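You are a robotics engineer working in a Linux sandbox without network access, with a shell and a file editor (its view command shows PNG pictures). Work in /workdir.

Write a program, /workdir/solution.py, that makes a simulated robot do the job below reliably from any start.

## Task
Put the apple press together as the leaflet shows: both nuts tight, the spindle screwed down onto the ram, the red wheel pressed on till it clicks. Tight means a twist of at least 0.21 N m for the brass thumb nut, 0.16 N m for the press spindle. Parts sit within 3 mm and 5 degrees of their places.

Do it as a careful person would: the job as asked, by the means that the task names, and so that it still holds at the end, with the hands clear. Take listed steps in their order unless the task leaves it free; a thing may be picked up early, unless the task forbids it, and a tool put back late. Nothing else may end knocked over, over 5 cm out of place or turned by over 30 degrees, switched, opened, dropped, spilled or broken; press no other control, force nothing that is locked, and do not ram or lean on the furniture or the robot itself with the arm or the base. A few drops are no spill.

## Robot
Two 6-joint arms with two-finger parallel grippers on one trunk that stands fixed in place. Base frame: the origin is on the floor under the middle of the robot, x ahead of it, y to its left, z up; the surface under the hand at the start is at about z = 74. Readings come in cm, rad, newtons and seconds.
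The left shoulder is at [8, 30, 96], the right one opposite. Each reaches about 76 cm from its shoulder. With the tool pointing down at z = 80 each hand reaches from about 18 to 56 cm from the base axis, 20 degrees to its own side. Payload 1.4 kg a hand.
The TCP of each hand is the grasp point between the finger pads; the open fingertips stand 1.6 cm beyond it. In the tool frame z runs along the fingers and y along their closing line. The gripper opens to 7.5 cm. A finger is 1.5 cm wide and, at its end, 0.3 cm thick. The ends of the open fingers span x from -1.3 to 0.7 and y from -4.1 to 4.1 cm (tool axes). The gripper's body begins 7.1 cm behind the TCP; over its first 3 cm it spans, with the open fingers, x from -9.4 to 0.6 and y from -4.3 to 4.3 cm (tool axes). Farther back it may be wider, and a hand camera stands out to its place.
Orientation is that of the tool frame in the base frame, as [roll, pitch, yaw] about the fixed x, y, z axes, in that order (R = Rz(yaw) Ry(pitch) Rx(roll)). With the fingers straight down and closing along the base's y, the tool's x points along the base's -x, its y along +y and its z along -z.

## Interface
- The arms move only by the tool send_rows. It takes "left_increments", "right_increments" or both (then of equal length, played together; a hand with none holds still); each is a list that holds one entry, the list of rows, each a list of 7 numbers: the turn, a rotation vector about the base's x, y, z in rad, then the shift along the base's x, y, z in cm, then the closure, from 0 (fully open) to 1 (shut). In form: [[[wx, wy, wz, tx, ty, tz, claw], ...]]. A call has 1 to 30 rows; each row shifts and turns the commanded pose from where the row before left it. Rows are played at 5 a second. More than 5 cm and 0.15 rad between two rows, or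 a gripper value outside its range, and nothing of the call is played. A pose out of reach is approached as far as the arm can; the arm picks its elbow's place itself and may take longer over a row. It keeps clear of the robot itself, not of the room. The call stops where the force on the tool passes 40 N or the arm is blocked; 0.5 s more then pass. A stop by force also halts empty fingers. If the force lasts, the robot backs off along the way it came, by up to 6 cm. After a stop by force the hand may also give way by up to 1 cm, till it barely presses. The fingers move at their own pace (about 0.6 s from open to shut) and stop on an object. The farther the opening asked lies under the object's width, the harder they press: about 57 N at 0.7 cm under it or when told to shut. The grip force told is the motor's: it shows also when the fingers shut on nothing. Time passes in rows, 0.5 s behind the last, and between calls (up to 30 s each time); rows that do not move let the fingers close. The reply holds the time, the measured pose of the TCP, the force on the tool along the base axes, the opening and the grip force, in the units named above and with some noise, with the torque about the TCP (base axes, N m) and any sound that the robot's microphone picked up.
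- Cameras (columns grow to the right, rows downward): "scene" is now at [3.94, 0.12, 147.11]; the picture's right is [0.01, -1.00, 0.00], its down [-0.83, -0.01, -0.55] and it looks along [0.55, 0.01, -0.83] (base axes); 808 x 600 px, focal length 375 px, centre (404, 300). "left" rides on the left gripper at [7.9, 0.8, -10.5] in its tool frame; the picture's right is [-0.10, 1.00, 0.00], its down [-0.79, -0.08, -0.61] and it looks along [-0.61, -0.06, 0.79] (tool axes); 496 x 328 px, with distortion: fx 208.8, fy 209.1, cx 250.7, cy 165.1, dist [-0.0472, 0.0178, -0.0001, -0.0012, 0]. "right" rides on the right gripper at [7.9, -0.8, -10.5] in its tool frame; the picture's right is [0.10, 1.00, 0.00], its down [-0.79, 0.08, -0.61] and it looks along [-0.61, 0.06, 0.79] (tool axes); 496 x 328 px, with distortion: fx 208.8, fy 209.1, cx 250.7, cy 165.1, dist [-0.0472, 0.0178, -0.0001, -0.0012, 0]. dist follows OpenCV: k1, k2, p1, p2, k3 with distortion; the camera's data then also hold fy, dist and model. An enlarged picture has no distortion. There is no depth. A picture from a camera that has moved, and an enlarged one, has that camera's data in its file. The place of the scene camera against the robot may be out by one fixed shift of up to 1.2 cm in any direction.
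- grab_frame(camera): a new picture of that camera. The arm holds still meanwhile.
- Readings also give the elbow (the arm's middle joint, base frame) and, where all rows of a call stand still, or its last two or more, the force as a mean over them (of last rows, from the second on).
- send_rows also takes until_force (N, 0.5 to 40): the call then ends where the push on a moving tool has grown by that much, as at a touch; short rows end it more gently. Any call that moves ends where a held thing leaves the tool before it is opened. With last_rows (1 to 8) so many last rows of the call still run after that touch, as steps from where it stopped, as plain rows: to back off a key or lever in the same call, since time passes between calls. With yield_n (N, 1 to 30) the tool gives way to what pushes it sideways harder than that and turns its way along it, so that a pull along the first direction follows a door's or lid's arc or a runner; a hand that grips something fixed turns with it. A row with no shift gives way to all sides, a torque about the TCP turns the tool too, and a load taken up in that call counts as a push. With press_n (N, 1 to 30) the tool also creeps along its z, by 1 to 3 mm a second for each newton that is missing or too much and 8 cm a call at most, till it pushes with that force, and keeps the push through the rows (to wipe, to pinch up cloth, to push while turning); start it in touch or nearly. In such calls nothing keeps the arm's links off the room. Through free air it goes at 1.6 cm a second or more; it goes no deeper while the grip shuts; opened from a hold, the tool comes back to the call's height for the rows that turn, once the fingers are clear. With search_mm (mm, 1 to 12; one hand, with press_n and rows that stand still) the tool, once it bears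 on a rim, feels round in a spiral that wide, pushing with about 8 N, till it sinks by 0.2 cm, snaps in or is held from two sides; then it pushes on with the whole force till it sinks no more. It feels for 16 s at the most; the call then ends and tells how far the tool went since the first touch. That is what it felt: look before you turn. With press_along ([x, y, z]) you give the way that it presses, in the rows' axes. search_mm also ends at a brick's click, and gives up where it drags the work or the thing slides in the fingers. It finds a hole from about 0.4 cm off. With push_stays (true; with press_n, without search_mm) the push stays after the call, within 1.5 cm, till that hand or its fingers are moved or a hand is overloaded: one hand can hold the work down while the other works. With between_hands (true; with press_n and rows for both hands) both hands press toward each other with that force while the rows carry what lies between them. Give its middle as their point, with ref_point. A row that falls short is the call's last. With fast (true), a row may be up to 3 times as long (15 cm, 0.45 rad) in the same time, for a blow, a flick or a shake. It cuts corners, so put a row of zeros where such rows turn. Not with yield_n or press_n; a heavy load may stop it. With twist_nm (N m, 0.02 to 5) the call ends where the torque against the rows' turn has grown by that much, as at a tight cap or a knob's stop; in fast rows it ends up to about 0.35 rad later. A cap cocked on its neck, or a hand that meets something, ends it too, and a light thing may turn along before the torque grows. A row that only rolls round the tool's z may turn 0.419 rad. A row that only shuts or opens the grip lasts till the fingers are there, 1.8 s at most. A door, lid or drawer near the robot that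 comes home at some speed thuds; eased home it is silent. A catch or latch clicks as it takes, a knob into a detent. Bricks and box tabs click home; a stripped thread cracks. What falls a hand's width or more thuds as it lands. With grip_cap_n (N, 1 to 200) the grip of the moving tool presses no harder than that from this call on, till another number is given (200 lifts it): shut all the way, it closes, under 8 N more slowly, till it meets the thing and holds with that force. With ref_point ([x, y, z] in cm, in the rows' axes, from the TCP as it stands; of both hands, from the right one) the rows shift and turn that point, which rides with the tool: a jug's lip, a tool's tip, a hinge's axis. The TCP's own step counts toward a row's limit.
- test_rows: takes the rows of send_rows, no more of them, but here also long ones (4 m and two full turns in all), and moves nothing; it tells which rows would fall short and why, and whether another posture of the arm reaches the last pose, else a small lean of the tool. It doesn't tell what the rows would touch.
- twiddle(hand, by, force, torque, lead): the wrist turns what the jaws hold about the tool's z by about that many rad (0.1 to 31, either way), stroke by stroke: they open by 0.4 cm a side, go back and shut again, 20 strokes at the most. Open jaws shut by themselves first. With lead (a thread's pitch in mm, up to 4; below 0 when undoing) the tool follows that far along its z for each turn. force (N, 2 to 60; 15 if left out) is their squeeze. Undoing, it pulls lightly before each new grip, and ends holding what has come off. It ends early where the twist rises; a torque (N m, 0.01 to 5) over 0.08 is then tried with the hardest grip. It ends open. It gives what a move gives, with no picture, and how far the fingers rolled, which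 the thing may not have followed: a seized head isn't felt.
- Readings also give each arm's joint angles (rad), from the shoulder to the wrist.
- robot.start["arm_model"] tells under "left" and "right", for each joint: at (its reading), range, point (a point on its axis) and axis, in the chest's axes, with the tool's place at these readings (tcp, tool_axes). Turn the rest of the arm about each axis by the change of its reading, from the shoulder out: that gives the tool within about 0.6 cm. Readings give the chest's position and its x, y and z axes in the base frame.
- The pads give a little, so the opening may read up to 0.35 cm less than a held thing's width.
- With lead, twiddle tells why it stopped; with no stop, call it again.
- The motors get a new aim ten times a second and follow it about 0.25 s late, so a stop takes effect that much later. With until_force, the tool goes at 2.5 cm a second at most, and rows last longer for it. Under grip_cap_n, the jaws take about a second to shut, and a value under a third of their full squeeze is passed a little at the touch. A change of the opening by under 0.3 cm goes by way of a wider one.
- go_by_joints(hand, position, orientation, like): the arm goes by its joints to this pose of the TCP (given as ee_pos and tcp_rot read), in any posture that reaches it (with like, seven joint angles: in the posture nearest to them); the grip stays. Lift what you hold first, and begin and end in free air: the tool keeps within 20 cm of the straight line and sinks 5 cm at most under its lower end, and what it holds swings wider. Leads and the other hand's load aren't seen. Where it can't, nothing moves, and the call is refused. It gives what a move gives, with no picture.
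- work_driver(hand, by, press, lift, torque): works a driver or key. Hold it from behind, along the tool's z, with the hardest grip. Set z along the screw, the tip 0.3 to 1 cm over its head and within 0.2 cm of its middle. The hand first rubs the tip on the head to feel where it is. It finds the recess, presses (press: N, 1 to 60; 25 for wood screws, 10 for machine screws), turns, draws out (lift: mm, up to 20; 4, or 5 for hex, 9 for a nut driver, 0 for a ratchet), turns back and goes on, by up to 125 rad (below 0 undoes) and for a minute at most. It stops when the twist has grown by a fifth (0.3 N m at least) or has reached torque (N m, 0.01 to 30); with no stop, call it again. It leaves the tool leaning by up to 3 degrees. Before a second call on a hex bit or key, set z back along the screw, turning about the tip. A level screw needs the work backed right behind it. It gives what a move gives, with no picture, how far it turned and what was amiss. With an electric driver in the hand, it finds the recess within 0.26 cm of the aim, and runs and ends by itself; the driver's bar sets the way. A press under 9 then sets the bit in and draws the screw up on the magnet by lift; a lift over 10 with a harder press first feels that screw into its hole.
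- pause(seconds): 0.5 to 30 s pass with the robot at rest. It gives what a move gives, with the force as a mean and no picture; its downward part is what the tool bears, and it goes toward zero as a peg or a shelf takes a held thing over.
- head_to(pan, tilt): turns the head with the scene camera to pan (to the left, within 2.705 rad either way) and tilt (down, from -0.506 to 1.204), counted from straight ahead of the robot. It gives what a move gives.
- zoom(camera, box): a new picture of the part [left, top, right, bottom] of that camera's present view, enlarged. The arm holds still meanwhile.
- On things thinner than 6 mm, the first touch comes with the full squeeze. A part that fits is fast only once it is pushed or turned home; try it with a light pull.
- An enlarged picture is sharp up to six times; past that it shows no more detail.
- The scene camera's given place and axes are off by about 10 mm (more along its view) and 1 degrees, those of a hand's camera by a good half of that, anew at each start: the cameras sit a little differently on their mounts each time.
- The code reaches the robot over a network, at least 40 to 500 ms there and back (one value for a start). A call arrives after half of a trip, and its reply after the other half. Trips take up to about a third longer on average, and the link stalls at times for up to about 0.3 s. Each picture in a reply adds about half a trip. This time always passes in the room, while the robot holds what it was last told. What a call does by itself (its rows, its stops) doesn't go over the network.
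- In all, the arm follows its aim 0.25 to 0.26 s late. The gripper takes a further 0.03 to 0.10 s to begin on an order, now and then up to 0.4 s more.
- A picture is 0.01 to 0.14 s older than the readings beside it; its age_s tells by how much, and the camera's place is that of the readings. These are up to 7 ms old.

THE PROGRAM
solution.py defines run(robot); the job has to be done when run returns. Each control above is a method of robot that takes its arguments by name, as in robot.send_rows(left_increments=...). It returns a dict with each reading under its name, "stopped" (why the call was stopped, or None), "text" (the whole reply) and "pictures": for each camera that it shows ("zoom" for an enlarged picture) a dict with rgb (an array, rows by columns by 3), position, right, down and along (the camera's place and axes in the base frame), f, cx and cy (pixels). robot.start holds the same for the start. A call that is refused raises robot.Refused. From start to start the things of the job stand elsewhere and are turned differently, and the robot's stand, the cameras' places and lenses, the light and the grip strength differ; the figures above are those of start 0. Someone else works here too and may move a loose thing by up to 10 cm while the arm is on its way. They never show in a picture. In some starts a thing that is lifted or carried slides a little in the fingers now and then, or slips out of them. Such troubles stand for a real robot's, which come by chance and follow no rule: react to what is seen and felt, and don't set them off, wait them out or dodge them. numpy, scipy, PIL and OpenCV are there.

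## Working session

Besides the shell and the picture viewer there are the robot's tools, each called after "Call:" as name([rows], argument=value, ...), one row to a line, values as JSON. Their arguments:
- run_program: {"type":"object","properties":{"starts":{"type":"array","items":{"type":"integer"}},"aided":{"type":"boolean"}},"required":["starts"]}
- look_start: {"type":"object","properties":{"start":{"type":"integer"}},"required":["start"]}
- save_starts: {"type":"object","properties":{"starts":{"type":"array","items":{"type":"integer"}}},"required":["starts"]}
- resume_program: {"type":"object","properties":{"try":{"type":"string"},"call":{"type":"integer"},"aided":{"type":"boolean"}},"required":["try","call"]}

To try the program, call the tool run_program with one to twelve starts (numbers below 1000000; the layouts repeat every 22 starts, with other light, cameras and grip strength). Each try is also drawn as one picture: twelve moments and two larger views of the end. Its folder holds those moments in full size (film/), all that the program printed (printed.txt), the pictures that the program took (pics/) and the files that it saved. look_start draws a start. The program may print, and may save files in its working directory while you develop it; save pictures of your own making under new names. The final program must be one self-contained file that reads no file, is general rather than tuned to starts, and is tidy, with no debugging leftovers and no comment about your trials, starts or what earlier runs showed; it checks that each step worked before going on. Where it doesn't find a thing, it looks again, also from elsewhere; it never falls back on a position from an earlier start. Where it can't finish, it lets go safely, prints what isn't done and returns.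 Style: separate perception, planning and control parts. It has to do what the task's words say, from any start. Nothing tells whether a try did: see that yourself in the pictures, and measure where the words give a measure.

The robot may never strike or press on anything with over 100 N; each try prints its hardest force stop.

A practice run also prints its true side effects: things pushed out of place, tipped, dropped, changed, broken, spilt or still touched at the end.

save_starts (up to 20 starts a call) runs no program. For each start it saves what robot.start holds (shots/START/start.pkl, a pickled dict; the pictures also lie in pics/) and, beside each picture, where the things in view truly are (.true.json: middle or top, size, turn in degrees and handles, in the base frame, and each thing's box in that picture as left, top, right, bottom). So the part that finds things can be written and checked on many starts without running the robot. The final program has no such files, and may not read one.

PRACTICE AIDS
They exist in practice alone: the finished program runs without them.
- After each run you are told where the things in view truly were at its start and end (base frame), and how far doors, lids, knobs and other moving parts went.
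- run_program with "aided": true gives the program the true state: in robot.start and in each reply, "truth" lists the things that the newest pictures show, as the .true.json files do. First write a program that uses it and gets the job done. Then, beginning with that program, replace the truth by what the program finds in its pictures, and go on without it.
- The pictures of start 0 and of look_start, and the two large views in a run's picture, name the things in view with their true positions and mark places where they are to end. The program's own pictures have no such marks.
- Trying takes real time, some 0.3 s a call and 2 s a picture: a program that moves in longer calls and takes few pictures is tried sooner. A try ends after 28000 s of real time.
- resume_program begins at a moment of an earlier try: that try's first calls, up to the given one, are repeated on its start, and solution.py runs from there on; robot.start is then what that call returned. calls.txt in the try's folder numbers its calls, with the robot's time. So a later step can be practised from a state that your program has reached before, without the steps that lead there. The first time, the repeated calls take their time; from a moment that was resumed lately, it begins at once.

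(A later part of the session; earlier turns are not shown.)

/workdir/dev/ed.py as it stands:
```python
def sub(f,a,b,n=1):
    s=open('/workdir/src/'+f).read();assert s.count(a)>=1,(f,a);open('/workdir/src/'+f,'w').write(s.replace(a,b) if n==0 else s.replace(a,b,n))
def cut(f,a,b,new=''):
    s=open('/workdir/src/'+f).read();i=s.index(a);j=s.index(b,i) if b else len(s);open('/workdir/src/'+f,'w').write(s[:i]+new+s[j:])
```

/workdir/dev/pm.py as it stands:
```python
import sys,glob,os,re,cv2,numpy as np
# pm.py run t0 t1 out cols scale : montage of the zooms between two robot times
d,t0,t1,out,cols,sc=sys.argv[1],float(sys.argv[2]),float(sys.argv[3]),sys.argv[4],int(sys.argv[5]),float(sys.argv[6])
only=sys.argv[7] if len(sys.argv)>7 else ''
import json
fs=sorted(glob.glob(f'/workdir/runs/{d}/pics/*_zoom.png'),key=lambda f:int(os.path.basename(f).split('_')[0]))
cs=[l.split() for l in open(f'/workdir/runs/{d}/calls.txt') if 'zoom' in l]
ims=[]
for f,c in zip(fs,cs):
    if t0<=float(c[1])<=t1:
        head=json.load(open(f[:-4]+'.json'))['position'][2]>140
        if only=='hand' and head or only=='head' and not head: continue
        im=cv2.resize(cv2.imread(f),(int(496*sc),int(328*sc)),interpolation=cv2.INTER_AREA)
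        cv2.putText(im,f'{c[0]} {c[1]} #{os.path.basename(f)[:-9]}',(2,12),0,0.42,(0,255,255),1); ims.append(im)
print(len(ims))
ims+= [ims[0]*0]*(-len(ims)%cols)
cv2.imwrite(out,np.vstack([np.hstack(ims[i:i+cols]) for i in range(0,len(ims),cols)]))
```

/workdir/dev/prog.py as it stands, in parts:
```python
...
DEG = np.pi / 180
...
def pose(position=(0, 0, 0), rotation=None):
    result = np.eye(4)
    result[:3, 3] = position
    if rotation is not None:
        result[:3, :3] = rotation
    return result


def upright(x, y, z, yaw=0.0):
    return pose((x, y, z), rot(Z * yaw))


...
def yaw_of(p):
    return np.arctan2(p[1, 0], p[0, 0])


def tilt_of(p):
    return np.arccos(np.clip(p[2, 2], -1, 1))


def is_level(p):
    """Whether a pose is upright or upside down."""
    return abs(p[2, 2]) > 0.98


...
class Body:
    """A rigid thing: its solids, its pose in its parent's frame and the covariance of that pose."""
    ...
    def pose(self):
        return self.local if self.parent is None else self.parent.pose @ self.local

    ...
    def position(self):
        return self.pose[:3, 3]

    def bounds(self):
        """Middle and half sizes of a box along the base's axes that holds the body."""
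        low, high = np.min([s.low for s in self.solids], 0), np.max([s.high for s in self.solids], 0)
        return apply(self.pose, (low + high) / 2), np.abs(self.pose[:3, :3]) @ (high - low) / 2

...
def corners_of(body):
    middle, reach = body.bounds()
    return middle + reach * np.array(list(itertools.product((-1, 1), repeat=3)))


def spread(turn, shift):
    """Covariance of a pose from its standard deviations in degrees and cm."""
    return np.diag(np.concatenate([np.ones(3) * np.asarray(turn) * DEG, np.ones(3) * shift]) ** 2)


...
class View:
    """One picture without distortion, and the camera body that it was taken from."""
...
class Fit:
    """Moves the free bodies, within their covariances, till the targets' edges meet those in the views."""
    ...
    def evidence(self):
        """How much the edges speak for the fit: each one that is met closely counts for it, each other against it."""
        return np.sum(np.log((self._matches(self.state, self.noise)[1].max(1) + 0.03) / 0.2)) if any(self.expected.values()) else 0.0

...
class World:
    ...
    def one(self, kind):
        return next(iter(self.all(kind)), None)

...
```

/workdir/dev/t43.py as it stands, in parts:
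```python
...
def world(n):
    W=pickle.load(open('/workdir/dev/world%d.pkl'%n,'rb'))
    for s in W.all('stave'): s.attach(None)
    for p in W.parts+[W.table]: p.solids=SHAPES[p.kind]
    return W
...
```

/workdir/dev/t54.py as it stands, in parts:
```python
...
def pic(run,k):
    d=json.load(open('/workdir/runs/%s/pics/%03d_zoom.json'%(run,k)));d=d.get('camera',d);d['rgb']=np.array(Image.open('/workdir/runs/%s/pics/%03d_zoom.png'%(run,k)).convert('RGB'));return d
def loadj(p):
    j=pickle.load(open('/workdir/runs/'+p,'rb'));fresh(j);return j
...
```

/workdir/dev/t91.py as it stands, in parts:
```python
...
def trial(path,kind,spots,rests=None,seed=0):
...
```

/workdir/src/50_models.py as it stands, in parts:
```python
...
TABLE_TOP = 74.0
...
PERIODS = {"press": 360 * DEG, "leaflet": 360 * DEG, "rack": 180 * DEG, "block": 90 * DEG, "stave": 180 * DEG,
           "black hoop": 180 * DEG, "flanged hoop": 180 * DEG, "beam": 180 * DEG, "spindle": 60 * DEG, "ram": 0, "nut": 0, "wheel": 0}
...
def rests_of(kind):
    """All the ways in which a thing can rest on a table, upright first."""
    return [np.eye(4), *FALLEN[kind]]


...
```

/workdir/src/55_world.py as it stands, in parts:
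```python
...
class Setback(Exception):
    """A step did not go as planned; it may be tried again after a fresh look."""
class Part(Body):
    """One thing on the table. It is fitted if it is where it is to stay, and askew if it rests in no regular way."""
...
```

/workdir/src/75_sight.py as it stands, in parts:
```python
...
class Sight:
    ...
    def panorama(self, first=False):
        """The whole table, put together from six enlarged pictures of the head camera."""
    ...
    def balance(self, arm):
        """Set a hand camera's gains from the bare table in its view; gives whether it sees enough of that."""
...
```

View /tmp/a.png

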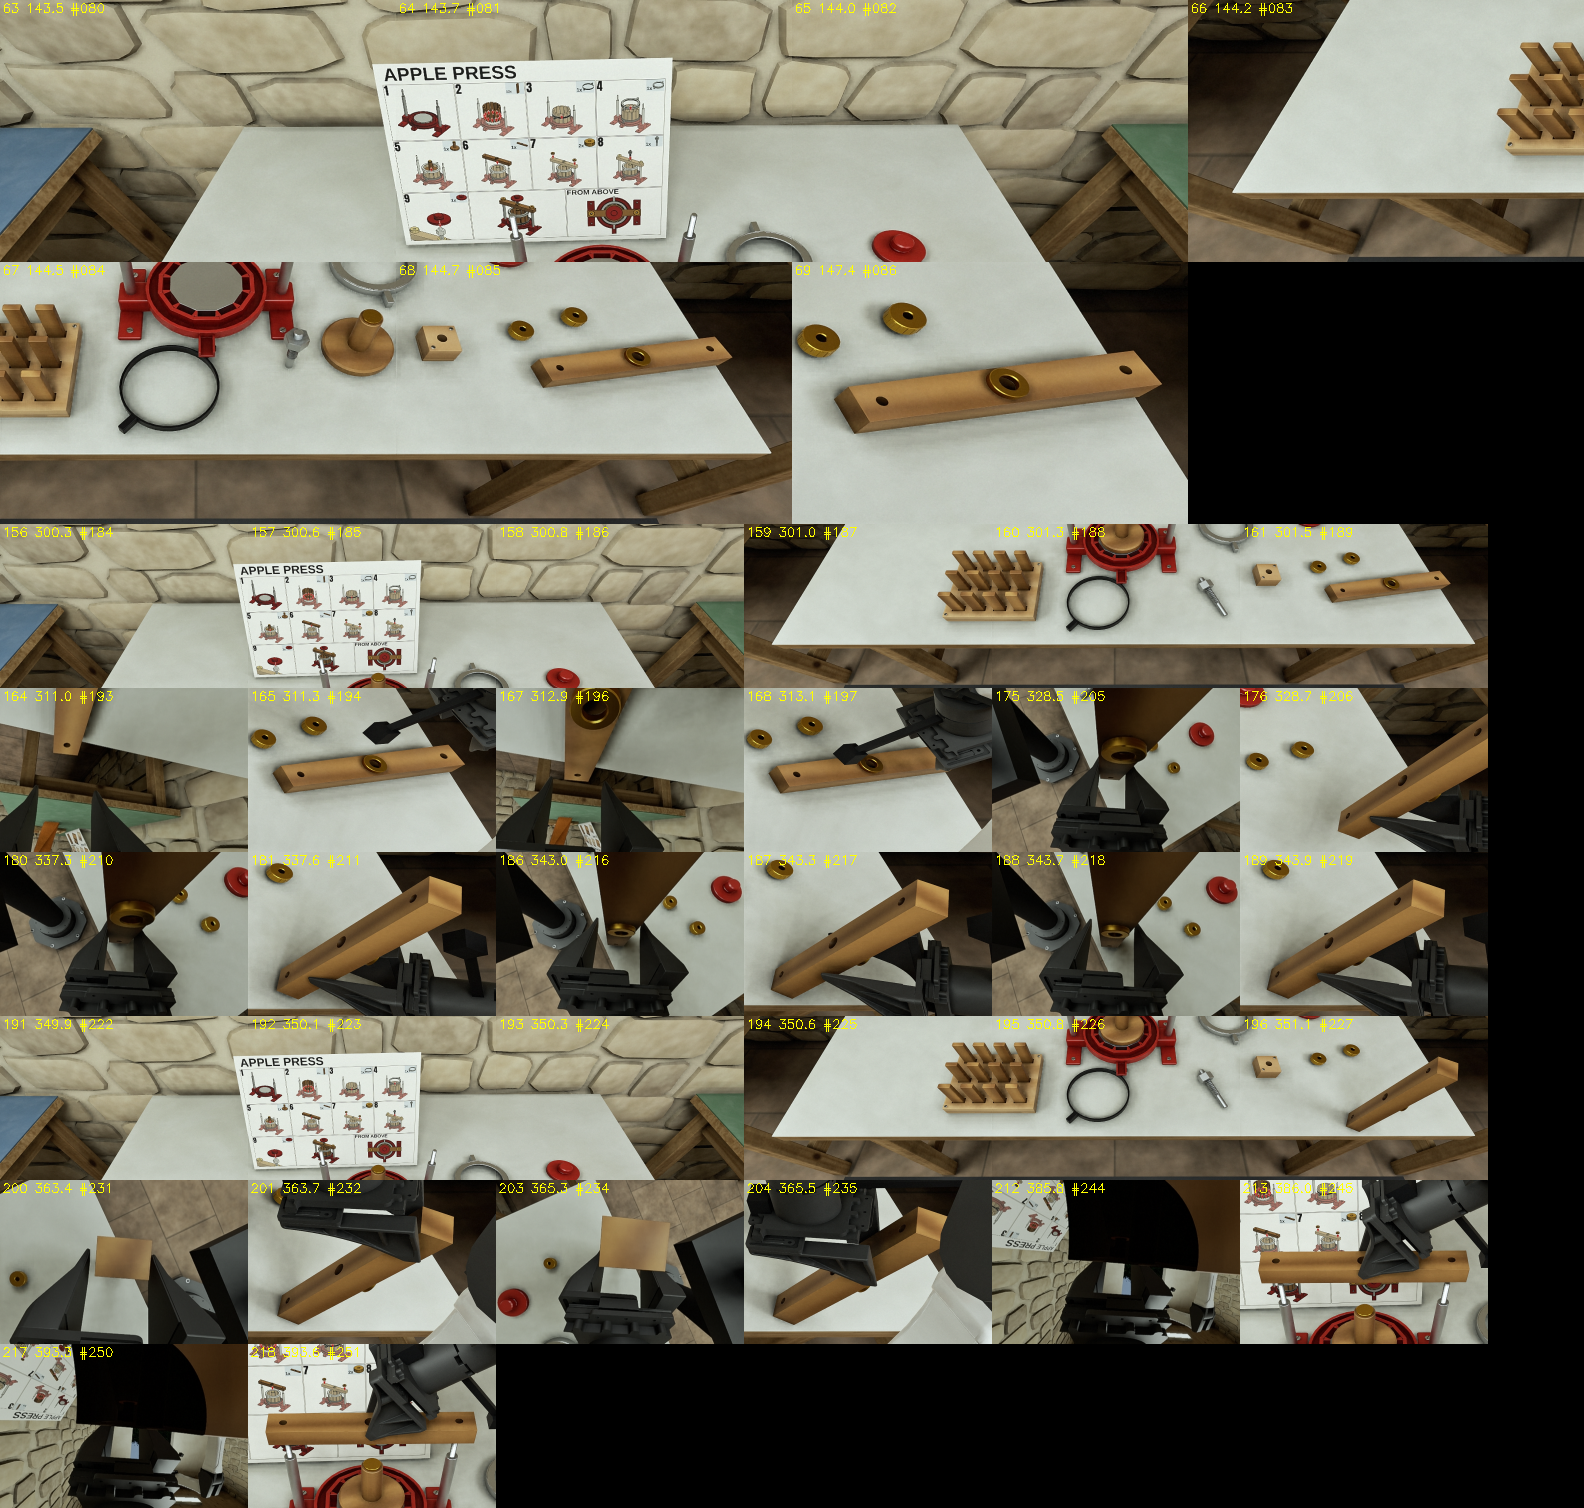

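```bash
cd /workdir/dev; ls ../runs/068_start38/pics/*_zoom.png | sort -t/ -k5 -n | sed -n 18,40p | tr '\n' ' ' | sed 's/..\/runs\/068_start38\/pics\///g'; grep -n "search beam\|rests" ../runs/068_start38/log.txt | head -3; cat > t95.py <<'E'
from t91 import *
def ev(j,view,part,cov):
    bodies=[b for b in j.sight.bodies() if b is not part];mid=part.bounds()[0];out=[]
    for rest in rests_of('beam')[:3]:
        for yaw in (yaw_of(part.pose),yaw_of(part.pose)+np.pi):
            t=Part('beam',upright(*mid[:2],TABLE_TOP,yaw)@rest);t.cov=cov
            f=Fit([view],[t],bodies+[t],[t],passes=3)
            b=Body('bush',SHAPES['beam'][1:],parent=t);g=Fit([view],[b],bodies+[t],[t],passes=1,seek=False)
            out.append('%d: %.0f s%.2f z%.1f b%.2f/%d'%(round(tilt_of(t.pose)/DEG),f.evidence(),f.support[t],corners_of(t)[:,2].min()-74,g.support[b],g.expected[b]))
    print(out)
for run,pk,ks in (('068_start34','s01.pkl',[86]),('068_start38','s01.pkl',eval(sys.argv[1]))):
    j=loadj(run+'/'+pk);part=j.world.one('beam')
    for k in ks:
        v=View(pic(run,k),j.sight.head)
        for cov in (spread((1,1,12),(0.5,0.5,0.1)),spread((1.5,1.5,4),(0.7,0.7,0.6))): ev(j,v,part,cov)
E
python3 pm.py 068_start38 100 135 /tmp/a.png 5 0.5
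```

```text
040_zoom.png 042_zoom.png 045_zoom.png 051_zoom.png 052_zoom.png 054_zoom.png 055_zoom.png 068_zoom.png 069_zoom.png 070_zoom.png 071_zoom.png 072_zoom.png 073_zoom.png 074_zoom.png 079_zoom.png 080_zoom.png 096_zoom.png 097_zoom.png 098_zoom.png 099_zoom.png 100_zoom.png 101_zoom.png 105_zoom.png 36:   rests beam 90 90 337 337
37:  search beam (array([ 51.3, -68.2,  75.8]), 90, np.float32(1.4345833), False)
7
```

View /tmp/a.png

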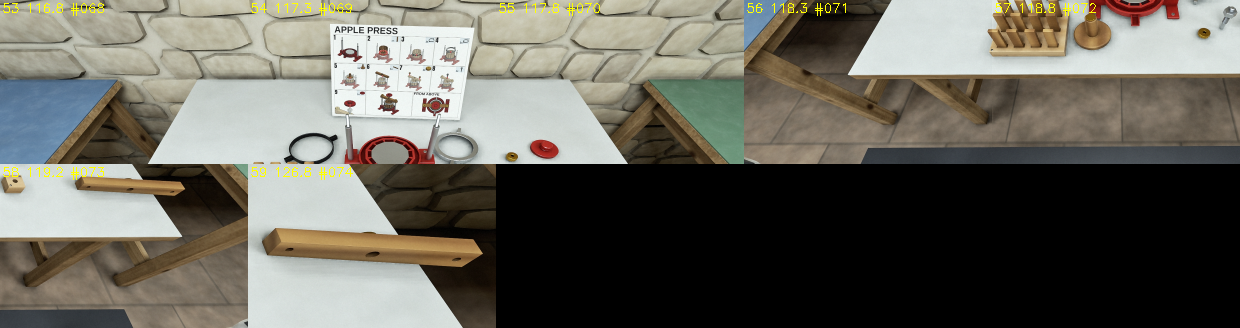

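```bash
cd /workdir/dev; cat >> t95.py <<'E'
j=loadj('067_start34/end.pkl');arm=j.rig.right
print([ (p.kind,p.position.round(1)) for p in j.world.parts if p.kind!='stave'])
it=iter(range(118,124));j.sight._zoom=lambda n,f:pic('067_start34',next(it));v=j.sight.panorama()
part=Part('beam',upright(45.8,-25.9,74,3*DEG));arm.held=None
for cov in (spread((1,1,12),(0.5,0.5,0.1)),spread((1.5,1.5,4),(0.7,0.7,0.6))): ev(j,v,part,cov)
E
python3 t95.py "[74]"
```

```text
['0: 456 s0.93 z0.0 b1.00/78', '0: 457 s0.93 z0.0 b1.00/78', '89: -335 s0.32 z-0.2 b0.20/74', '85: -183 s0.48 z-0.0 b0.00/56', '180: 360 s0.87 z-0.2 b0.77/52', '180: 360 s0.87 z-0.2 b0.77/52']
['0: 452 s0.92 z0.0 b1.00/78', '0: 455 s0.92 z0.0 b1.00/78', '90: -263 s0.34 z-0.6 b0.10/73', '90: -233 s0.35 z-0.4 b0.00/58', '180: 370 s0.88 z-0.5 b0.77/52', '180: 362 s0.88 z-0.5 b0.77/52']
['1: -295 s0.49 z-0.4 b0.13/75', '1: -287 s0.49 z-0.4 b0.13/76', '90: 337 s0.82 z0.1 b0.86/56', '90: 212 s0.73 z0.0 b0.58/74', '178: -312 s0.51 z-0.6 b0.00/52', '178: -312 s0.50 z-0.6 b0.00/52']
['2: -242 s0.37 z-0.4 b0.15/75', '2: -248 s0.40 z-1.0 b0.13/76', '89: 348 s0.82 z0.3 b0.86/56', '91: 214 s0.72 z0.2 b0.58/74', '177: -130 s0.49 z-2.2 b0.00/52', '177: -129 s0.49 z-2.1 b0.00/52']
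[('press', array([51.6, -0.8, 74. ])), ('leaflet', array([64.9,  9.7, 74.4])), ('rack', array([39.1, 26.3, 74. ])), ('block', array([ 43.1, -32.8,  74. ])), ('wheel', array([ 63.1, -48.3,  74. ])), ('black hoop', array([36.4,  4.2, 74. ])), ('flanged hoop', array([ 59.7, -26.8,  74. ])), ('nut', array([ 48.2, -53.8,  74. ])), ('nut', array([ 45.7, -45.3,  74. ])), ('ram', array([ 40.7, -19.2,  74. ])), ('spindle', array([ 43. , -10.1,  74.5]))]
 panorama 0
['3: 68 s0.79 z-0.4 b0.53/51', '3: 56 s0.76 z-0.4 b0.53/51', '94: -175 s0.32 z-0.2 b0.11/36', '89: -133 s0.47 z-0.0 b0.36/47', '174: 184 s0.99 z-0.9 b1.00/32', '174: 190 s0.98 z-1.0 b1.00/32']
['4: 111 s0.80 z-0.3 b0.53/51', '4: 112 s0.79 z-0.3 b0.53/51', '97: -154 s0.52 z1.0 b0.11/36', '87: -133 s0.46 z0.3 b0.34/47', '175: 237 s0.98 z-0.2 b1.00/32', '175: 240 s0.98 z-0.3 b1.00/32']
```

```bash
cd /workdir; ls; cat solution.py | head; grep -n "lies_otherwise" -r src; grep -n "is to be found" -r src; cat build.py
```

```text
__pycache__
build.py
dev
mont.py
ov.py
pics
runs
shots
sm.sh
solution.py
src
start0
v
import sys; sys.path.insert(0,'/workdir/dev')
from e35 import run
src/77_survey.py:121:                self.sight.lies_otherwise(part, self.sight.head_view(corners_of(part)))
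src/75_sight.py:52:    def lies_otherwise(self, part, view):
src/87_handling.py:77:            if part.kind == "nut" and part.tumbles and self.sight.lies_otherwise(part, self.sight.hand_view(arm, corners_of(part), 2.5)):
src/95_job.py:158:            raise Setback(f"no {seat.kind} is to be found")
import glob,sys,re
s=''.join(open(f).read() for f in sorted(glob.glob('/workdir/src/*.py')))
open('/workdir/dev/prog.py','w').write(s)
final=''.join(l for l in s.splitlines(True) if not re.match(r"\s*(print\('|first=arm\.pose)",l))
open('/workdir/dev/final.py','w').write(final)
if len(sys.argv)>1: open('/workdir/solution.py','w').write(final)
```

```bash
cd /workdir; cat src/75_sight.py; cat dev/t95.py
```

```text
# =============================================================================
# Perception: looking with the cameras
# =============================================================================

class Sight:
    """Takes pictures and fits the world model to them."""

    def __init__(self, rig, world):
        self.rig, self.world = rig, world
        self.head = None

    def bodies(self):
        return [self.world.table] + self.world.parts + [body for arm in self.rig.arms for body in arm.bodies()]

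    def unhidden(self, eye, points, *except_for):
        """Which of some points no standing body hides from an eye."""
        return cast(self.world.obstacles(*except_for), eye, unit(points - eye))[0] > np.linalg.norm(points - eye, axis=1)

    def _zoom(self, name, frame):
        return self.rig.robot.zoom(camera=name, box=[float(value) for value in frame])["pictures"]["zoom"]

    def aim_head(self, pan, tilt):
        """Turn the head; gives a first panorama from there."""
        self.rig.take(self.rig.robot.head_to(pan=pan, tilt=tilt))
        self.head = Camera("scene", self.rig.robot.start["pictures"]["scene"], np.eye(4))
        return self.panorama(first=True)

    def panorama(self, first=False):
        """The whole table, put together from six enlarged pictures of the head camera."""
        tile = self.head.size / 3
        tiles = [[self._zoom("scene", [*corner, *(corner + tile)]) for corner in tile * [(k, row) for k in range(3)]]
                 for row in (0.4, 1.4)]
        view = View(dict(tiles[0][0], rgb=np.vstack([np.hstack([t["rgb"] for t in row]) for row in tiles])), self.head)
        if first:
            self.head.local = camera_pose(tiles[0][0])
            self.head.balance(view, grid((38, 80), (-50, 50), 1.5))
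        return view

    def head_view(self, points, border=1.0):
        return View(self._zoom("scene", self.head.frame_round(points, border, 6)), self.head)

    def hand_view(self, arm, points=None, border=1.0):
        frame = [0, 0, *arm.camera.size] if points is None else arm.camera.frame_round(points, border, 4)
        picture = self._zoom(arm.name, frame)
        reading = camera_pose(picture) @ inv(arm.mount)
        if np.linalg.norm(reading[:3, 3] - arm.reading[:3, 3]) > 0.07:
            arm.take_pose(reading)
        return View(picture, arm.camera)

    def lies_otherwise(self, part, view):
        """Try each way in which a nut or the beam can rest; if another fits clearly better, the part is set so."""
        bodies, middle = [body for body in self.bodies() if body is not part], part.bounds()[0]
        trials = [Part(part.kind, part.pose)]
        for rest in rests_of(part.kind):
            yaws = [yaw_of(part.pose), yaw_of(part.pose) + np.pi] if PERIODS[part.kind] \
                else np.arange(0, 360, 360 if is_level(rest) else 30) * DEG
            trials += [Part(part.kind, upright(*middle[:2], TABLE_TOP, yaw) @ rest) for yaw in yaws]
        evidence = []
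        for trial in trials:
            trial.cov = spread((1, 1, 12), (0.5, 0.5, 0.1))
            evidence.append(Fit([view], [trial], bodies + [trial], [trial], passes=2).evidence())
        best = trials[np.argmax(evidence)]
        print('   rests',part.kind,round(tilt_of(part.pose)/DEG),round(tilt_of(best.pose)/DEG),'%.0f %.0f'%(evidence[0],max(evidence)))
        if max(evidence) < max(evidence[0] + 8, 25) or best.pose[:3, 2] @ part.pose[:3, 2] > np.cos(15 * DEG):
            return False
        part.local, part.askew = best.pose, not is_level(best.pose)
        return True

    def balance(self, arm):
        """Set a hand camera's gains from the bare table in its view; gives whether it sees enough of that."""
        view, eye = self.hand_view(arm), arm.camera.position
        points = self.world.floor[view.shows(self.world.floor, 30)]
        points = points[cast(self.bodies(), eye, unit(points - eye))[1] == TABLE]
        enough = len(points) > 60
        if enough:
            arm.camera.balance(view, points)
        print('   balance',arm.name,len(points),arm.camera.gain)
        return enough

    def fit_mount(self, arm):
        """Find where the camera truly sits on the hand, from the outlines of the fingers."""
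        tips = [apply(finger.pose, [(0.7, 0, 1.5), (0.9, 0, -4)]) for finger in arm.fingers]
        view = self.hand_view(arm, np.vstack(tips), 1.5)
        fit = Fit([view], arm.fingers, self.bodies(), [arm.camera], passes=4)
        good = min(fit.support.values()) > 0.5
        if good:
            arm.camera.cov = fit.covariance(arm.camera) + spread(0.15, 0.03)
        else:
            fit.undo()
        return good

    def fix(self, arm, views, landmarks, loose=(), before=None, ends=(), needed=0.5):
        """Fit the hand's pose and the loose things to the views; keeps the result only if the pictures bear it out."""
        fit = Fit(views, [*landmarks, *loose, *ends], self.bodies(), [arm.hand, *loose])
        in_view = [body for body in landmarks if fit.expected[body] > 60 or not loose]
        fit.good = all(fit.support[body] > needed and fit.seen[body] > 12 for body in loose) and fit.bears_out(ends, needed) \
            and (not in_view or any(fit.support[body] > needed and fit.seen[body] > 30 for body in in_view))
        if not fit.good:
            fit.undo()
            return fit
        if before:
            fit.recall(*before)
        for body in loose:
            body.cov = fit.covariance(body) + spread(0.1, 0.02)
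        arm.calibration.learn(arm.read, arm.slack, arm.pose, fit.covariance(arm.hand))
        arm.estimate()
        return fit
from t91 import *
def ev(j,view,part,cov):
    bodies=[b for b in j.sight.bodies() if b is not part];mid=part.bounds()[0];out=[]
    for rest in rests_of('beam')[:3]:
        for yaw in (yaw_of(part.pose),yaw_of(part.pose)+np.pi):
            t=Part('beam',upright(*mid[:2],TABLE_TOP,yaw)@rest);t.cov=cov
            f=Fit([view],[t],bodies+[t],[t],passes=3)
            b=Body('bush',SHAPES['beam'][1:],parent=t);g=Fit([view],[b],bodies+[t],[t],passes=1,seek=False)
            out.append('%d: %.0f s%.2f z%.1f b%.2f/%d'%(round(tilt_of(t.pose)/DEG),f.evidence(),f.support[t],corners_of(t)[:,2].min()-74,g.support[b],g.expected[b]))
    print(out)
for run,pk,ks in (('068_start34','s01.pkl',[86]),('068_start38','s01.pkl',eval(sys.argv[1]))):
    j=loadj(run+'/'+pk);part=j.world.one('beam')
    for k in ks:
        v=View(pic(run,k),j.sight.head)
        for cov in (spread((1,1,12),(0.5,0.5,0.1)),spread((1.5,1.5,4),(0.7,0.7,0.6))): ev(j,v,part,cov)
j=loadj('067_start34/end.pkl');arm=j.rig.right
print([ (p.kind,p.position.round(1)) for p in j.world.parts if p.kind!='stave'])
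it=iter(range(118,124));j.sight._zoom=lambda n,f:pic('067_start34',next(it));v=j.sight.panorama()
part=Part('beam',upright(45.8,-25.9,74,3*DEG));arm.held=None
for cov in (spread((1,1,12),(0.5,0.5,0.1)),spread((1.5,1.5,4),(0.7,0.7,0.6))): ev(j,v,part,cov)
```

```bash
cd /workdir; cat src/95_job.py
```

```text
# =============================================================================
# The job
# =============================================================================

class Job:
    """Works through the seats in the leaflet's order: look, plan, act, and after a setback back off and look again."""

    HEAD_AIMS = ((0.0, 0.95), (0.08, 0.9), (-0.08, 1.0))
    PATIENCE, CLEARINGS = 12, 14

    def __init__(self, robot):
        self.rig, self.world = Rig(robot), World()
        self.sight, self.planner = Sight(self.rig, self.world), Planner(self.rig, self.world)
        self.survey, self.mover = Survey(self.sight), Mover(self.sight)
        self.handler = Handler(self.mover)
        self.fastener = Fastener(self.handler)
        self.seats, self.upset, self.stirred = [], False, False
        self.at_hand, self.clearings = set(), 0
        self.most_done, self.idle_steps = 0, 0

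    def run(self):
        if any(self._attempt(self._get_ready, aim) for aim in self.HEAD_AIMS):
            self._work()
        self._finish()

    def _attempt(self, action, *arguments):
        try:
            action(*arguments)
        except (Setback, self.rig.robot.Refused, np.linalg.LinAlgError) as setback:
            print(f"Setback at {self.rig.time:.0f} s: {setback}")
            self.upset = True
            return False
        return True

    def _work(self):
        while self.idle_steps < self.PATIENCE and (self.upset or not all(seat.done for seat in self.seats)):
            self._attempt(self._step)
            done = sum(int(seat.done) + int(seat.part is not None) for seat in self.seats)
            if done > self.most_done:
                self.most_done, self.idle_steps, self.planner.failed = done, 0, []
            self.idle_steps += 1

    def _finish(self):
        """Leave the hands empty and clear, look at the result and say what is wanting."""
        for _ in range(3):
            if self._attempt(self._clear_hands):
                break
        if self.seats:
            self._attempt(self._look_round)
        undone = [f"{seat.kind} ({'not fitted' if seat.part is None else 'not tight'})" for seat in self.seats if not seat.done]
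        print("Not done: " + (", ".join(undone) or "everything") if undone or not self.seats else "The press is assembled.")

    # -- getting ready --------------------------------------------------------

    def _get_ready(self, head_aim):
        if self.upset:
            self._clear_hands()
        else:
            self.mover.clear_the_view()
        self.survey.first(self.sight.aim_head(*head_aim))
        for arm in (self.rig.right, self.rig.left):
            self.mover.calibrate(arm)
        self._look_out()
        press = self.world.one("press")
        self.seats = self.planner.stave_order(stave_seats(press), self.world.all("stave")) + other_seats(press)

    # -- looking --------------------------------------------------------------

    def _clear_hands(self):
        """After a setback back off and set down what is held; then park both arms."""
        for arm in self.rig.arms if self.upset else ():
            self.handler.back_off(arm)
            if arm.held is not None:
                refuge = self.planner.refuge(arm)
                if refuge is None:
                    self.handler.let_down(arm)
                else:
                    self.handler.put_away(arm, *refuge)
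        for arm in sorted(self.rig.arms, key=lambda arm: arm.side * arm.q[0]):
            self.mover.park(arm)
        self.upset = False

    def _look_round(self):
        """Check the loose parts and those fitted last, and search the panorama for what is missing."""
        recent = list(dict.fromkeys(seat.kind for seat in self.seats if seat.part is not None))[-2:]
        doubtful = [part for part in self.world.parts if not part.fitted or part.kind in recent]
        self.survey.refresh(doubtful, [(seat.kind, seat.where) for seat in self.seats if seat.kind in [*recent, self._next_seat().kind]])
        self._take_stock()

    def _look_out(self):
        """Search with the hand cameras, where the head camera cannot see, for what is still missing."""
        for arm, q, spots in self.mover.lookouts(self.survey.hidden_spots(), 8) if self.survey.missing() else ():
            self.mover.go(arm, q, FULL_WIDTH)
            self.sight.fix(arm, [self.sight.hand_view(arm)], [part for part in self.world.parts if part.kind in ("press", "rack")])
            self.survey.search(self.sight.hand_view(arm, spots, 6))
            if not self.survey.missing():
                return

    def _take_stock(self):
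        """Note which part sits in which seat."""
        for seat in self.seats:
            if seat.carrier and self.world.one(seat.carrier) and self.world.one(seat.carrier).fitted:
                seat.where[:2, 3] = self.world.one(seat.carrier).position[:2]
            if seat.part not in self.world.parts:
                parts = self.world.loose() if self.rig.snapped or not seat.snaps else []
                seat.part, seat.tight = next((part for part in parts if seat.holds(part)), None), False
            if seat.part is not None:
                seat.part.fitted, seat.part.askew, seat.tolerance = True, False, seat.PLAY

    # -- one step -------------------------------------------------------------

    def _next_seat(self):
        return next((seat for seat in self.seats if not seat.done), self.seats[-1])

    def _seat_for(self, part):
        return next(seat for seat in self.seats if seat.kind == part.kind and seat.part is None)

    def _later(self, part):
        """Stand-ins for the parts that will be in the press when it is a part's turn."""
        before = self.seats[:self.seats.index(self._seat_for(part))]
        return [Part(seat.kind, seat.where) for seat in before if seat.part is None]

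    def _step(self):
        if self.upset or self.stirred or self._next_seat().kind != "stave" or not self.survey.undisturbed():
            self._clear_hands()
            self._look_round()
            self._look_out()
        seat = self._next_seat()
        if seat.part is None:
            clearing = self._clearing_move()
            self.stirred = clearing is not None
            self._carry_out(clearing or self._move_toward(seat))
        elif not seat.done:
            self._screw(seat)

    def _aside(self, part):
        return self.planner.aside(part, self._seat_for(part), self._later(part))

    def _clearing_move(self):
        """A move that brings a part within reach, or away from where the growing press would shut it in."""
        for part in self.world.loose():
            if part.kind != "stave" and part not in self.at_hand and self.clearings < self.CLEARINGS:
                move = self.planner.rake(part)
                if move is None and self.planner.shut_in(part, self._later(part)):
                    move = self._aside(part)
                if move is not None:
                    self.clearings, self.idle_steps = self.clearings + 1, 0
                    return move
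                self.at_hand.add(part)
        return None

    def _move_toward(self, seat):
        parts = self.world.loose(seat.kind)
        parts = [part for part in parts if part.askew or tilt_of(part.pose) > 0.2] or parts
        if not parts:
            raise Setback(f"no {seat.kind} is to be found")
        move = self.planner.next_move(parts, seat)
        if move is None or move.rating < self.planner.AWKWARD:
            blocker = self.planner.blocker(parts, seat)
            move = blocker and self._aside(blocker) or move
        if move is None:
            raise Setback(f"no way to get the {seat.kind} to its place")
        return move

    def _carry_out(self, move):
        self.planner.failed.append((move.arm, move.grasp))
        self.handler.pick(move)
        if isinstance(move.station, Stroke):
            self.handler.rake(move.arm, move.station, move.put)
            self.handler.place(move.arm, move.source, move.get)
        else:
            self.handler.place(move.arm, move.station, move.put)
        self._take_stock()
        if isinstance(move.station, Seat) and not move.part.fitted:
            move.part.askew = True
            move.station.relent()
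            raise Setback(f"the {move.part.kind} does not sit right")
        self.planner.failed.pop()

    def _screw(self, seat):
        sweep = self.planner.sweep(seat.part, seat)
        if sweep is None:
            raise Setback(f"no room to turn the {seat.kind}")
        self.fastener.screw(seat, sweep)


def run(robot):
    Job(robot).run()
```

```bash
cd /workdir; cat src/77_survey.py; grep -n "def rests_of" -A22 src/*.py; cat dev/ed.py
```

```text
# =============================================================================
# Perception: the survey of the table
# =============================================================================

KIT = ("beam", "ram", "wheel", "black hoop", "flanged hoop", "nut", "nut", "spindle") + ("stave",) * 12


class Survey:
    """Finds the things on the table and keeps the world model up to date."""

    def __init__(self, sight):
        self.sight, self.world = sight, sight.world

    def missing(self):
        kinds = list(KIT)
        for part in self.world.parts:
            if part.kind in kinds:
                kinds.remove(part.kind)
        return kinds

    # -- the first look -------------------------------------------------------

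    def first(self, view):
        """Find all that a panorama shows; this also fixes the head camera against the table."""
        self.world.parts = []
        clues = Clues(view)
        press = self._find_fixture(clues, "press", grid((30, 75), (-35, 35), 1.0), spread((0.02, 0.02, 4), (1.5, 1.5, 0.01)))
        self._find_fixture(clues, "leaflet", grid((press.position[0] + 8, 100), (-40, 40), 0.7), spread((0, 1.5, 3), (0.8, 0.8, 0.1)))
        self._find_fixture(clues, "rack", grid((18, 75), (-60, 60), 0.8), spread((0.02, 0.02, 4), (1, 1, 0.01)))
        for kind in ("beam", "ram", "block", "wheel", "black hoop", "flanged hoop", "nut", "nut", "spindle"):
            self._add(find(kind, clues, self.sight.bodies(), self.world.places()), clues)
        self._refit_all(view)
        for stave in self.world.all("stave"):
            stave.attach(None)
        points = grid((14, 84), (-75, 75), 1.0)
        self.world.floor = points[clues.on_table(points)]

    def _find_fixture(self, clues, kind, places, cov):
        guesses = likely_poses(clues, kind, np.eye(4), places, 1)
        if not guesses:
            raise Setback(f"the {kind} is not to be seen")
        part, head = Part(kind, guesses[0][1], cov=cov), self.sight.head
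        staves = [Part("stave", part.pose @ pose(slot)) for slot in RACK_SLOTS if kind == "rack"]
        for stave in staves:
            stave.attach(part)
        self.world.parts += [part] + staves
        targets, free = [part] + staves, [part]
        if kind == "press":
            head.cov, free = spread((1, 1, 0), (0, 0, 1.5)), [part, head]
        elif kind == "rack":
            press = self.world.one("press")
            press.cov, targets, free = resting_spread(press, 0.5, 0.3), targets + [press], [part, head, press]
        fit = Fit([clues.view], targets, self.sight.bodies(), free, passes=4)
        if head in free:
            head.cov = fit.covariance(head)
        if fit.support[part] < 0.5 and kind != "leaflet":
            raise Setback(f"the {kind} is not clearly seen")
        clues.explain([part] + staves)
        return part

    def _refit_all(self, view):
        head, bodies = self.sight.head, self.sight.bodies()
        targets = [part for part in self.world.parts if part.kind != "leaflet"]
        free = [part for part in targets if part.parent is None]
        for last in (False, True):
            for part in free:
                part.cov = resting_spread(part, 1, 2)
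            head.cov = spread((1, 1, 0), (0, 0, 1.5))
            fit = Fit([view], targets, bodies, [head] + free, passes=2, seek=False)
            weak = [part for part in free if fit.support[part] < 0.9]
            if last or not weak:
                break
            for part in weak:
                part.cov = resting_spread(part, 0.5, 4)
                Fit([view], [target for target in targets if part in target.lineage()], bodies, [part], passes=2)

    # -- keeping up to date ---------------------------------------------------

    def _still_there(self, part, view):
        """Fit a part anew; False if the view shows that it has gone. A part that is mostly hidden is left as it was."""
        if part.kind == "stave" and not part.askew and tilt_of(part.pose) < 0.1:
            part.cov = spread(1.2, (0.05, 0.05, 0.02))
        else:
            part.cov = spread((0.3, 0.3, 1), (0.1, 0.1, 0.02)) if part.fitted else resting_spread(part, 0.3, 2)
        ends = part.ends() if part.fitted else []
        fit = Fit([view], [part, *ends], self.sight.bodies(), [part], passes=2)
        in_view = self._in_view(part, view)
        print('  there?',part.kind,part.position.round(1),['%.2f/%d'%(fit.support[b],fit.expected[b]) for b in [part,*ends]],'vis %.2f'%in_view) if fit.support[part]<.8 or not fit.bears_out(ends, 0.85) else 0
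        telling = fit.expected[part] > 18 and in_view > 0.3
        if not telling or fit.support[part] < 0.7 or part.kind == "stave":
            fit.undo()
        return fit.bears_out(ends, 0.7) and (not telling or fit.support[part] > (0.4 if part.fitted else 0.55))

    def undisturbed(self):
        """A glance at the loose things on the table: whether those that the arms leave in view have stayed put."""
        eye = self.sight.head.position
        loose = [part for part in self.world.loose() if part.kind != "stave"
                 and not any(arm.near_sight_line(eye, corners_of(part)) for arm in self.sight.rig.arms)]
        view = self.sight.head_view(np.vstack([corners_of(part) for part in loose])) if loose else None
        return all(self._still_there(part, view) for part in loose)

    def refresh(self, doubtful, likely):
        """With the arms out of view: drop the doubtful parts that have gone, and look for all that is missing."""
        view = self.sight.panorama()
        for part in [part for part in doubtful if not self._still_there(part, view)]:
            self.world.parts.remove(part)
        if self.missing():
            self.search(view, likely)

    def search(self, view, likely=()):
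        """Look for the missing parts: in some likely places (kind and pose) and in the rack, then all over the table."""
        clues = Clues(view)
        clues.explain([body for body in self.sight.bodies() if body is not self.world.table])
        for kind in self.missing():
            wheres = self.world.vacant(kind, [where for its_kind, where in likely if its_kind == kind])
            part = self._find_at(kind, view, wheres + (self.world.free_slots() if kind == "stave" else []))
            part = part or self._find_anywhere(kind, clues)
            if part is not None and part.tumbles:
                self.sight.lies_otherwise(part, self.sight.head_view(corners_of(part)))
            print('  search',kind,part and (part.position.round(1),round(tilt_of(part.pose)/DEG),part.merit,part.askew))
            self._add(part, clues)

    def _find_at(self, kind, view, wheres):
        """A part that stands in one of some places, perhaps too high or leaning."""
        found = []
        for where, rise in itertools.product(wheres, (0, 1, 2) if kind == "stave" else (0,)):
            part = Part(kind, shifted(where, rise * Z), cov=spread((2.5, 2.5, 3), (0.15, 0.15, 0.7)))
            telling = [part, *part.ends()]
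            fit = Fit([view], telling, self.sight.bodies() + [part], [part], passes=2)
            part.merit = 0.5 + np.mean([fit.support[body] for body in telling])
            part.found_near(where)
            if fit.bears_out(telling, 0.7) and fit.seen[part] > 18:
                found.append(part)
        return max(found, key=lambda part: part.merit, default=None)

    def _find_anywhere(self, kind, clues):
        """A part that stands upright or, if that fits clearly better and lies in full view, a fallen one."""
        part = find(kind, clues, self.sight.bodies(), self.world.places())
        if part is None or part.merit < 1.4:
            fallen = find(kind, clues, self.sight.bodies(), self.world.places(), FALLEN[kind])
            if fallen and fallen.merit > max(1.3, part.merit + 0.15 if part else 0) and self._in_view(fallen, clues.view) > 0.7:
                return fallen
        return part

    def _in_view(self, part, view):
        """The share of a part that no other standing body hides."""
        return np.mean(self.sight.unhidden(view.camera.position, apply(part.pose, part_outline(part.kind).points), part))

    def _add(self, part, clues):
        if part is not None:
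            self.world.parts.append(part)
            clues.explain([part])

    def hidden_spots(self):
        """Points just above the table that the head camera cannot see."""
        points = self.world.floor[::3] + 0.8 * Z
        points = points[clearance(self.world.obstacles(), points[:, None], 1.0) > 0]
        return points[~self.sight.unhidden(self.sight.head.position, points)]
src/50_models.py:95:def rests_of(kind):
src/50_models.py-96-    """All the ways in which a thing can rest on a table, upright first."""
src/50_models.py-97-    return [np.eye(4), *FALLEN[kind]]
src/50_models.py-98-
src/50_models.py-99-
src/50_models.py-100-# Cross-sections of a finger: z, inner y, outer y, front x inside and outside, back x.
src/50_models.py-101-FINGER = np.array([(1.5, 0.0, 0.288, 0.7, 0.74, -0.49), (-1.0, 0.057, 0.75, 0.91, 0.65, -2.68),
src/50_models.py-102-                   (-5.47, 0.38, 2.547, 0.894, 0.69, -6.85), (-6.32, 0.514, 2.35, 0.62, 0.75, -8.7)])
src/50_models.py-103-ROLL_AXIS = -4.4
src/50_models.py-104-CAMERA_BOX = np.array([9.05, 0.9, -11.95])
src/50_models.py-105-
src/50_models.py-106-
src/50_models.py-107-def finger_solids(sign):
src/50_models.py-108-    sections = [[(front, sign * inner, z), (edge, sign * outer, z), (back, sign * inner, z), (back + 0.03, sign * outer * 0.97, z)]
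src/50_models.py-109-                for z, inner, outer, front, edge, back in FINGER]
src/50_models.py-110-    return [Hull(ROBOT, a + b) for a, b in zip(sections, sections[1:])]
src/50_models.py-111-
src/50_models.py-112-
src/50_models.py-113-def carriage_solids(sign, in_front):
src/50_models.py-114-    slide = (-1.75, 0.62) if in_front else (-9.4, -7.0)
src/50_models.py-115-    return [box(ROBOT, (-8.7, 0.62), (sign * 0.5, sign * 2.35), (-7.5, -6.32)),
src/50_models.py-116-            box(ROBOT, slide, (-sign * 3.48, sign * 0.5), (-7.5, -6.32))]
src/50_models.py-117-
def sub(f,a,b,n=1):
    s=open('/workdir/src/'+f).read();assert s.count(a)>=1,(f,a);open('/workdir/src/'+f,'w').write(s.replace(a,b) if n==0 else s.replace(a,b,n))
def cut(f,a,b,new=''):
    s=open('/workdir/src/'+f).read();i=s.index(a);j=s.index(b,i) if b else len(s);open('/workdir/src/'+f,'w').write(s[:i]+new+s[j:])
```

```bash
cd /workdir/dev; sed -n 70,98p ../src/50_models.py; cat > p1.py <<'EOF'
from ed import *
cut('75_sight.py','    def lies_otherwise(self, part, view):','    def balance(self, arm):','''    def _weigh(self, trial, view, others):
        """Fit a trial part to a view; gives the evidence for it."""
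        trial.cov = spread((1, 1, 12), (0.5, 0.5, 0.1))
        return Fit([view], [trial], others + [trial], [trial], passes=3 if trial.kind == "beam" else 2).evidence()

    def _best_rest(self, part, view, others):
        """Of all the ways of resting at a part's place, the one that fits a view best: its evidence and the fitted part."""
        middle, trials = part.bounds()[0], []
        for rest in rests_of(part.kind):
            yaws = [yaw_of(part.pose), yaw_of(part.pose) + np.pi] if PERIODS[part.kind] \\
                else np.arange(0, 360, 360 if is_level(rest) else 30) * DEG
            trials += [Part(part.kind, upright(*middle[:2], TABLE_TOP, yaw) @ rest) for yaw in yaws]
        return max(((self._weigh(trial, view, others), trial) for trial in trials), key=lambda found: found[0])

    def lies_otherwise(self, part, view):
        """Try each way in which a nut or the beam can rest; if another fits clearly better, the part is set so."""
        others = [body for body in self.bodies() if body is not part]
        present = self._weigh(Part(part.kind, part.pose), view, others)
        evidence, best = self._best_rest(part, view, others)
        if part.kind == "beam":
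            evidence, best = max((evidence, best), self._best_rest(best, view, others), key=lambda found: found[0])
        print('   rests',part.kind,round(tilt_of(part.pose)/DEG),round(tilt_of(best.pose)/DEG),'%.0f %.0f'%(present,evidence))
        other_way = best.pose[:3, 2] @ part.pose[:3, 2] < np.cos(15 * DEG)
        if evidence < max(present + 8, 25) or not (other_way or part.kind == "beam"):
            return False
        part.local, part.askew = best.pose, not is_level(best.pose)
        return other_way

''')
sub('95_job.py','''        if not parts:
            raise Setback(f"no {seat.kind} is to be found")''','''        if not parts:
            self.idle_steps += 3
            raise Setback(f"no {seat.kind} is to be found")''')
EOF
python3 p1.py; cd ..; python3 build.py; cd dev; cat > t96.py <<'EOF'
from t91 import *
import time
for run,pk,k in (('068_start34','s01.pkl',86),('068_start38','s01.pkl',74)):
    j=loadj(run+'/'+pk);part=j.world.one('beam')
    v=View(pic(run,k),j.sight.head)
    base=part.pose.copy();mid=part.bounds()[0]
    for dx,dy,dyaw,rest in ((0,0,0,0),(0.5,0.4,3,0),(-0.6,0.3,-4,1),(0.3,-0.7,2,2)):
        part.local=upright(mid[0]+dx,mid[1]+dy,74,yaw_of(base)+dyaw*DEG)@rests_of('beam')[rest]
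        t=time.process_time()
        print(run,rest,j.sight.lies_otherwise(part,v),round(tilt_of(part.pose)/DEG),part.bounds()[0].round(2),'%.1fs'%(time.process_time()-t))
EOF
python3 t96.py 2>&1 | tail -30
```

```text
                Tube(STEEL, 0.55, HEX_TOP - 0.04, PIN_TOP - 0.06)],
    "wheel": [Tube(RED, 3.98, 0, 0.79), Tube(RED, 1.59, 0.79, 2.36)],
}
STAVE_TOP = [box(WOOD, (-0.495, 0.495), (-1.18, 1.18), (STAVE_LENGTH - 0.06, STAVE_LENGTH - 0.02), bevel=0.12)]
BULK = {"press": press_frame() + [Tube(RED, 6.95, 0, RING_TOP)],
        "leaflet": [Hull(ROOM, [(x, y, z) for y in (-21.5, 21.5) for x, z in ((-0.7, 0), (15, 26.8), (17, 26.8), (17, 0))])]}
# The least turn about its upright axis after which a thing looks the same; 0 for a round one.
PERIODS = {"press": 360 * DEG, "leaflet": 360 * DEG, "rack": 180 * DEG, "block": 90 * DEG, "stave": 180 * DEG,
           "black hoop": 180 * DEG, "flanged hoop": 180 * DEG, "beam": 180 * DEG, "spindle": 60 * DEG, "ram": 0, "nut": 0, "wheel": 0}
WEIGHTS = {"stave": 0.17, "black hoop": 1.8, "flanged hoop": 2.1, "ram": 1.3, "beam": 2.0, "nut": 0.9, "spindle": 1.5, "wheel": 1.5}


def lying(kind, turn):
    """How a thing rests on a table after a turn (rotation vector in degrees), with its middle over the origin."""
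    where = pose(rotation=rot(np.multiply(turn, DEG)))
    points = apply(where, np.vstack([solid.edges(1e3 * Z, 0.2)[0] for solid in SHAPES[kind]]))
    return shifted(where, -np.append((points.min(0) + points.max(0))[:2] / 2, points[:, 2].min()))


FALLEN = {kind: [lying(kind, turn) for turn in turns] for kind, turns in {
    "stave": [(0, 90, 0), (90, 0, 0)], "black hoop": [], "flanged hoop": [(180, 0, 0)], "ram": [(0, 113.5, 0)],
    "beam": [(90, 0, 0), (180, 0, 0), (0, 90, 0)], "nut": [(0, 40, 0), (0, 90, 0), (180, 0, 0)],
    "spindle": [(0, 81.8, 0)], "wheel": [(180, 0, 0)]}.items()}


def rests_of(kind):
    """All the ways in which a thing can rest on a table, upright first."""
    return [np.eye(4), *FALLEN[kind]]

   rests beam 0 0 456 457
068_start34 0 False 0 [ 39.84 -57.87  75.56] 2.9s
   rests beam 0 0 455 457
068_start34 0 False 0 [ 40.34 -57.47  75.56] 2.6s
   rests beam 90 0 -282 456
068_start34 1 True 0 [ 40.05 -58.2   75.61] 2.7s
   rests beam 180 0 363 456
068_start34 2 True 0 [ 40.06 -58.22  75.58] 2.8s
   rests beam 0 90 -295 338
068_start38 0 True 90 [ 52.74 -68.21  75.91] 2.7s
   rests beam 0 90 -288 338
068_start38 0 True 90 [ 52.74 -68.21  75.91] 2.6s
   rests beam 90 90 339 339
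068_start38 1 False 90 [ 52.21 -68.    75.8 ] 2.6s
   rests beam 180 90 -293 337
068_start38 2 True 90 [ 52.74 -68.21  75.91] 2.6s
```

```bash
cd /workdir; python3 build.py x; python3 -m pyflakes solution.py 2>/dev/null | head; python3 -c "import ast;ast.parse(open('solution.py').read())"; grep -n "print(" solution.py; wc -l solution.py; cp solution.py dev/final_069.py
```

```text
2899:            print(f"Setback at {self.rig.time:.0f} s: {setback}")
2920:        print("Not done: " + (", ".join(undone) or "everything") if undone or not self.seats else "The press is assembled.")
3058 solution.py
```

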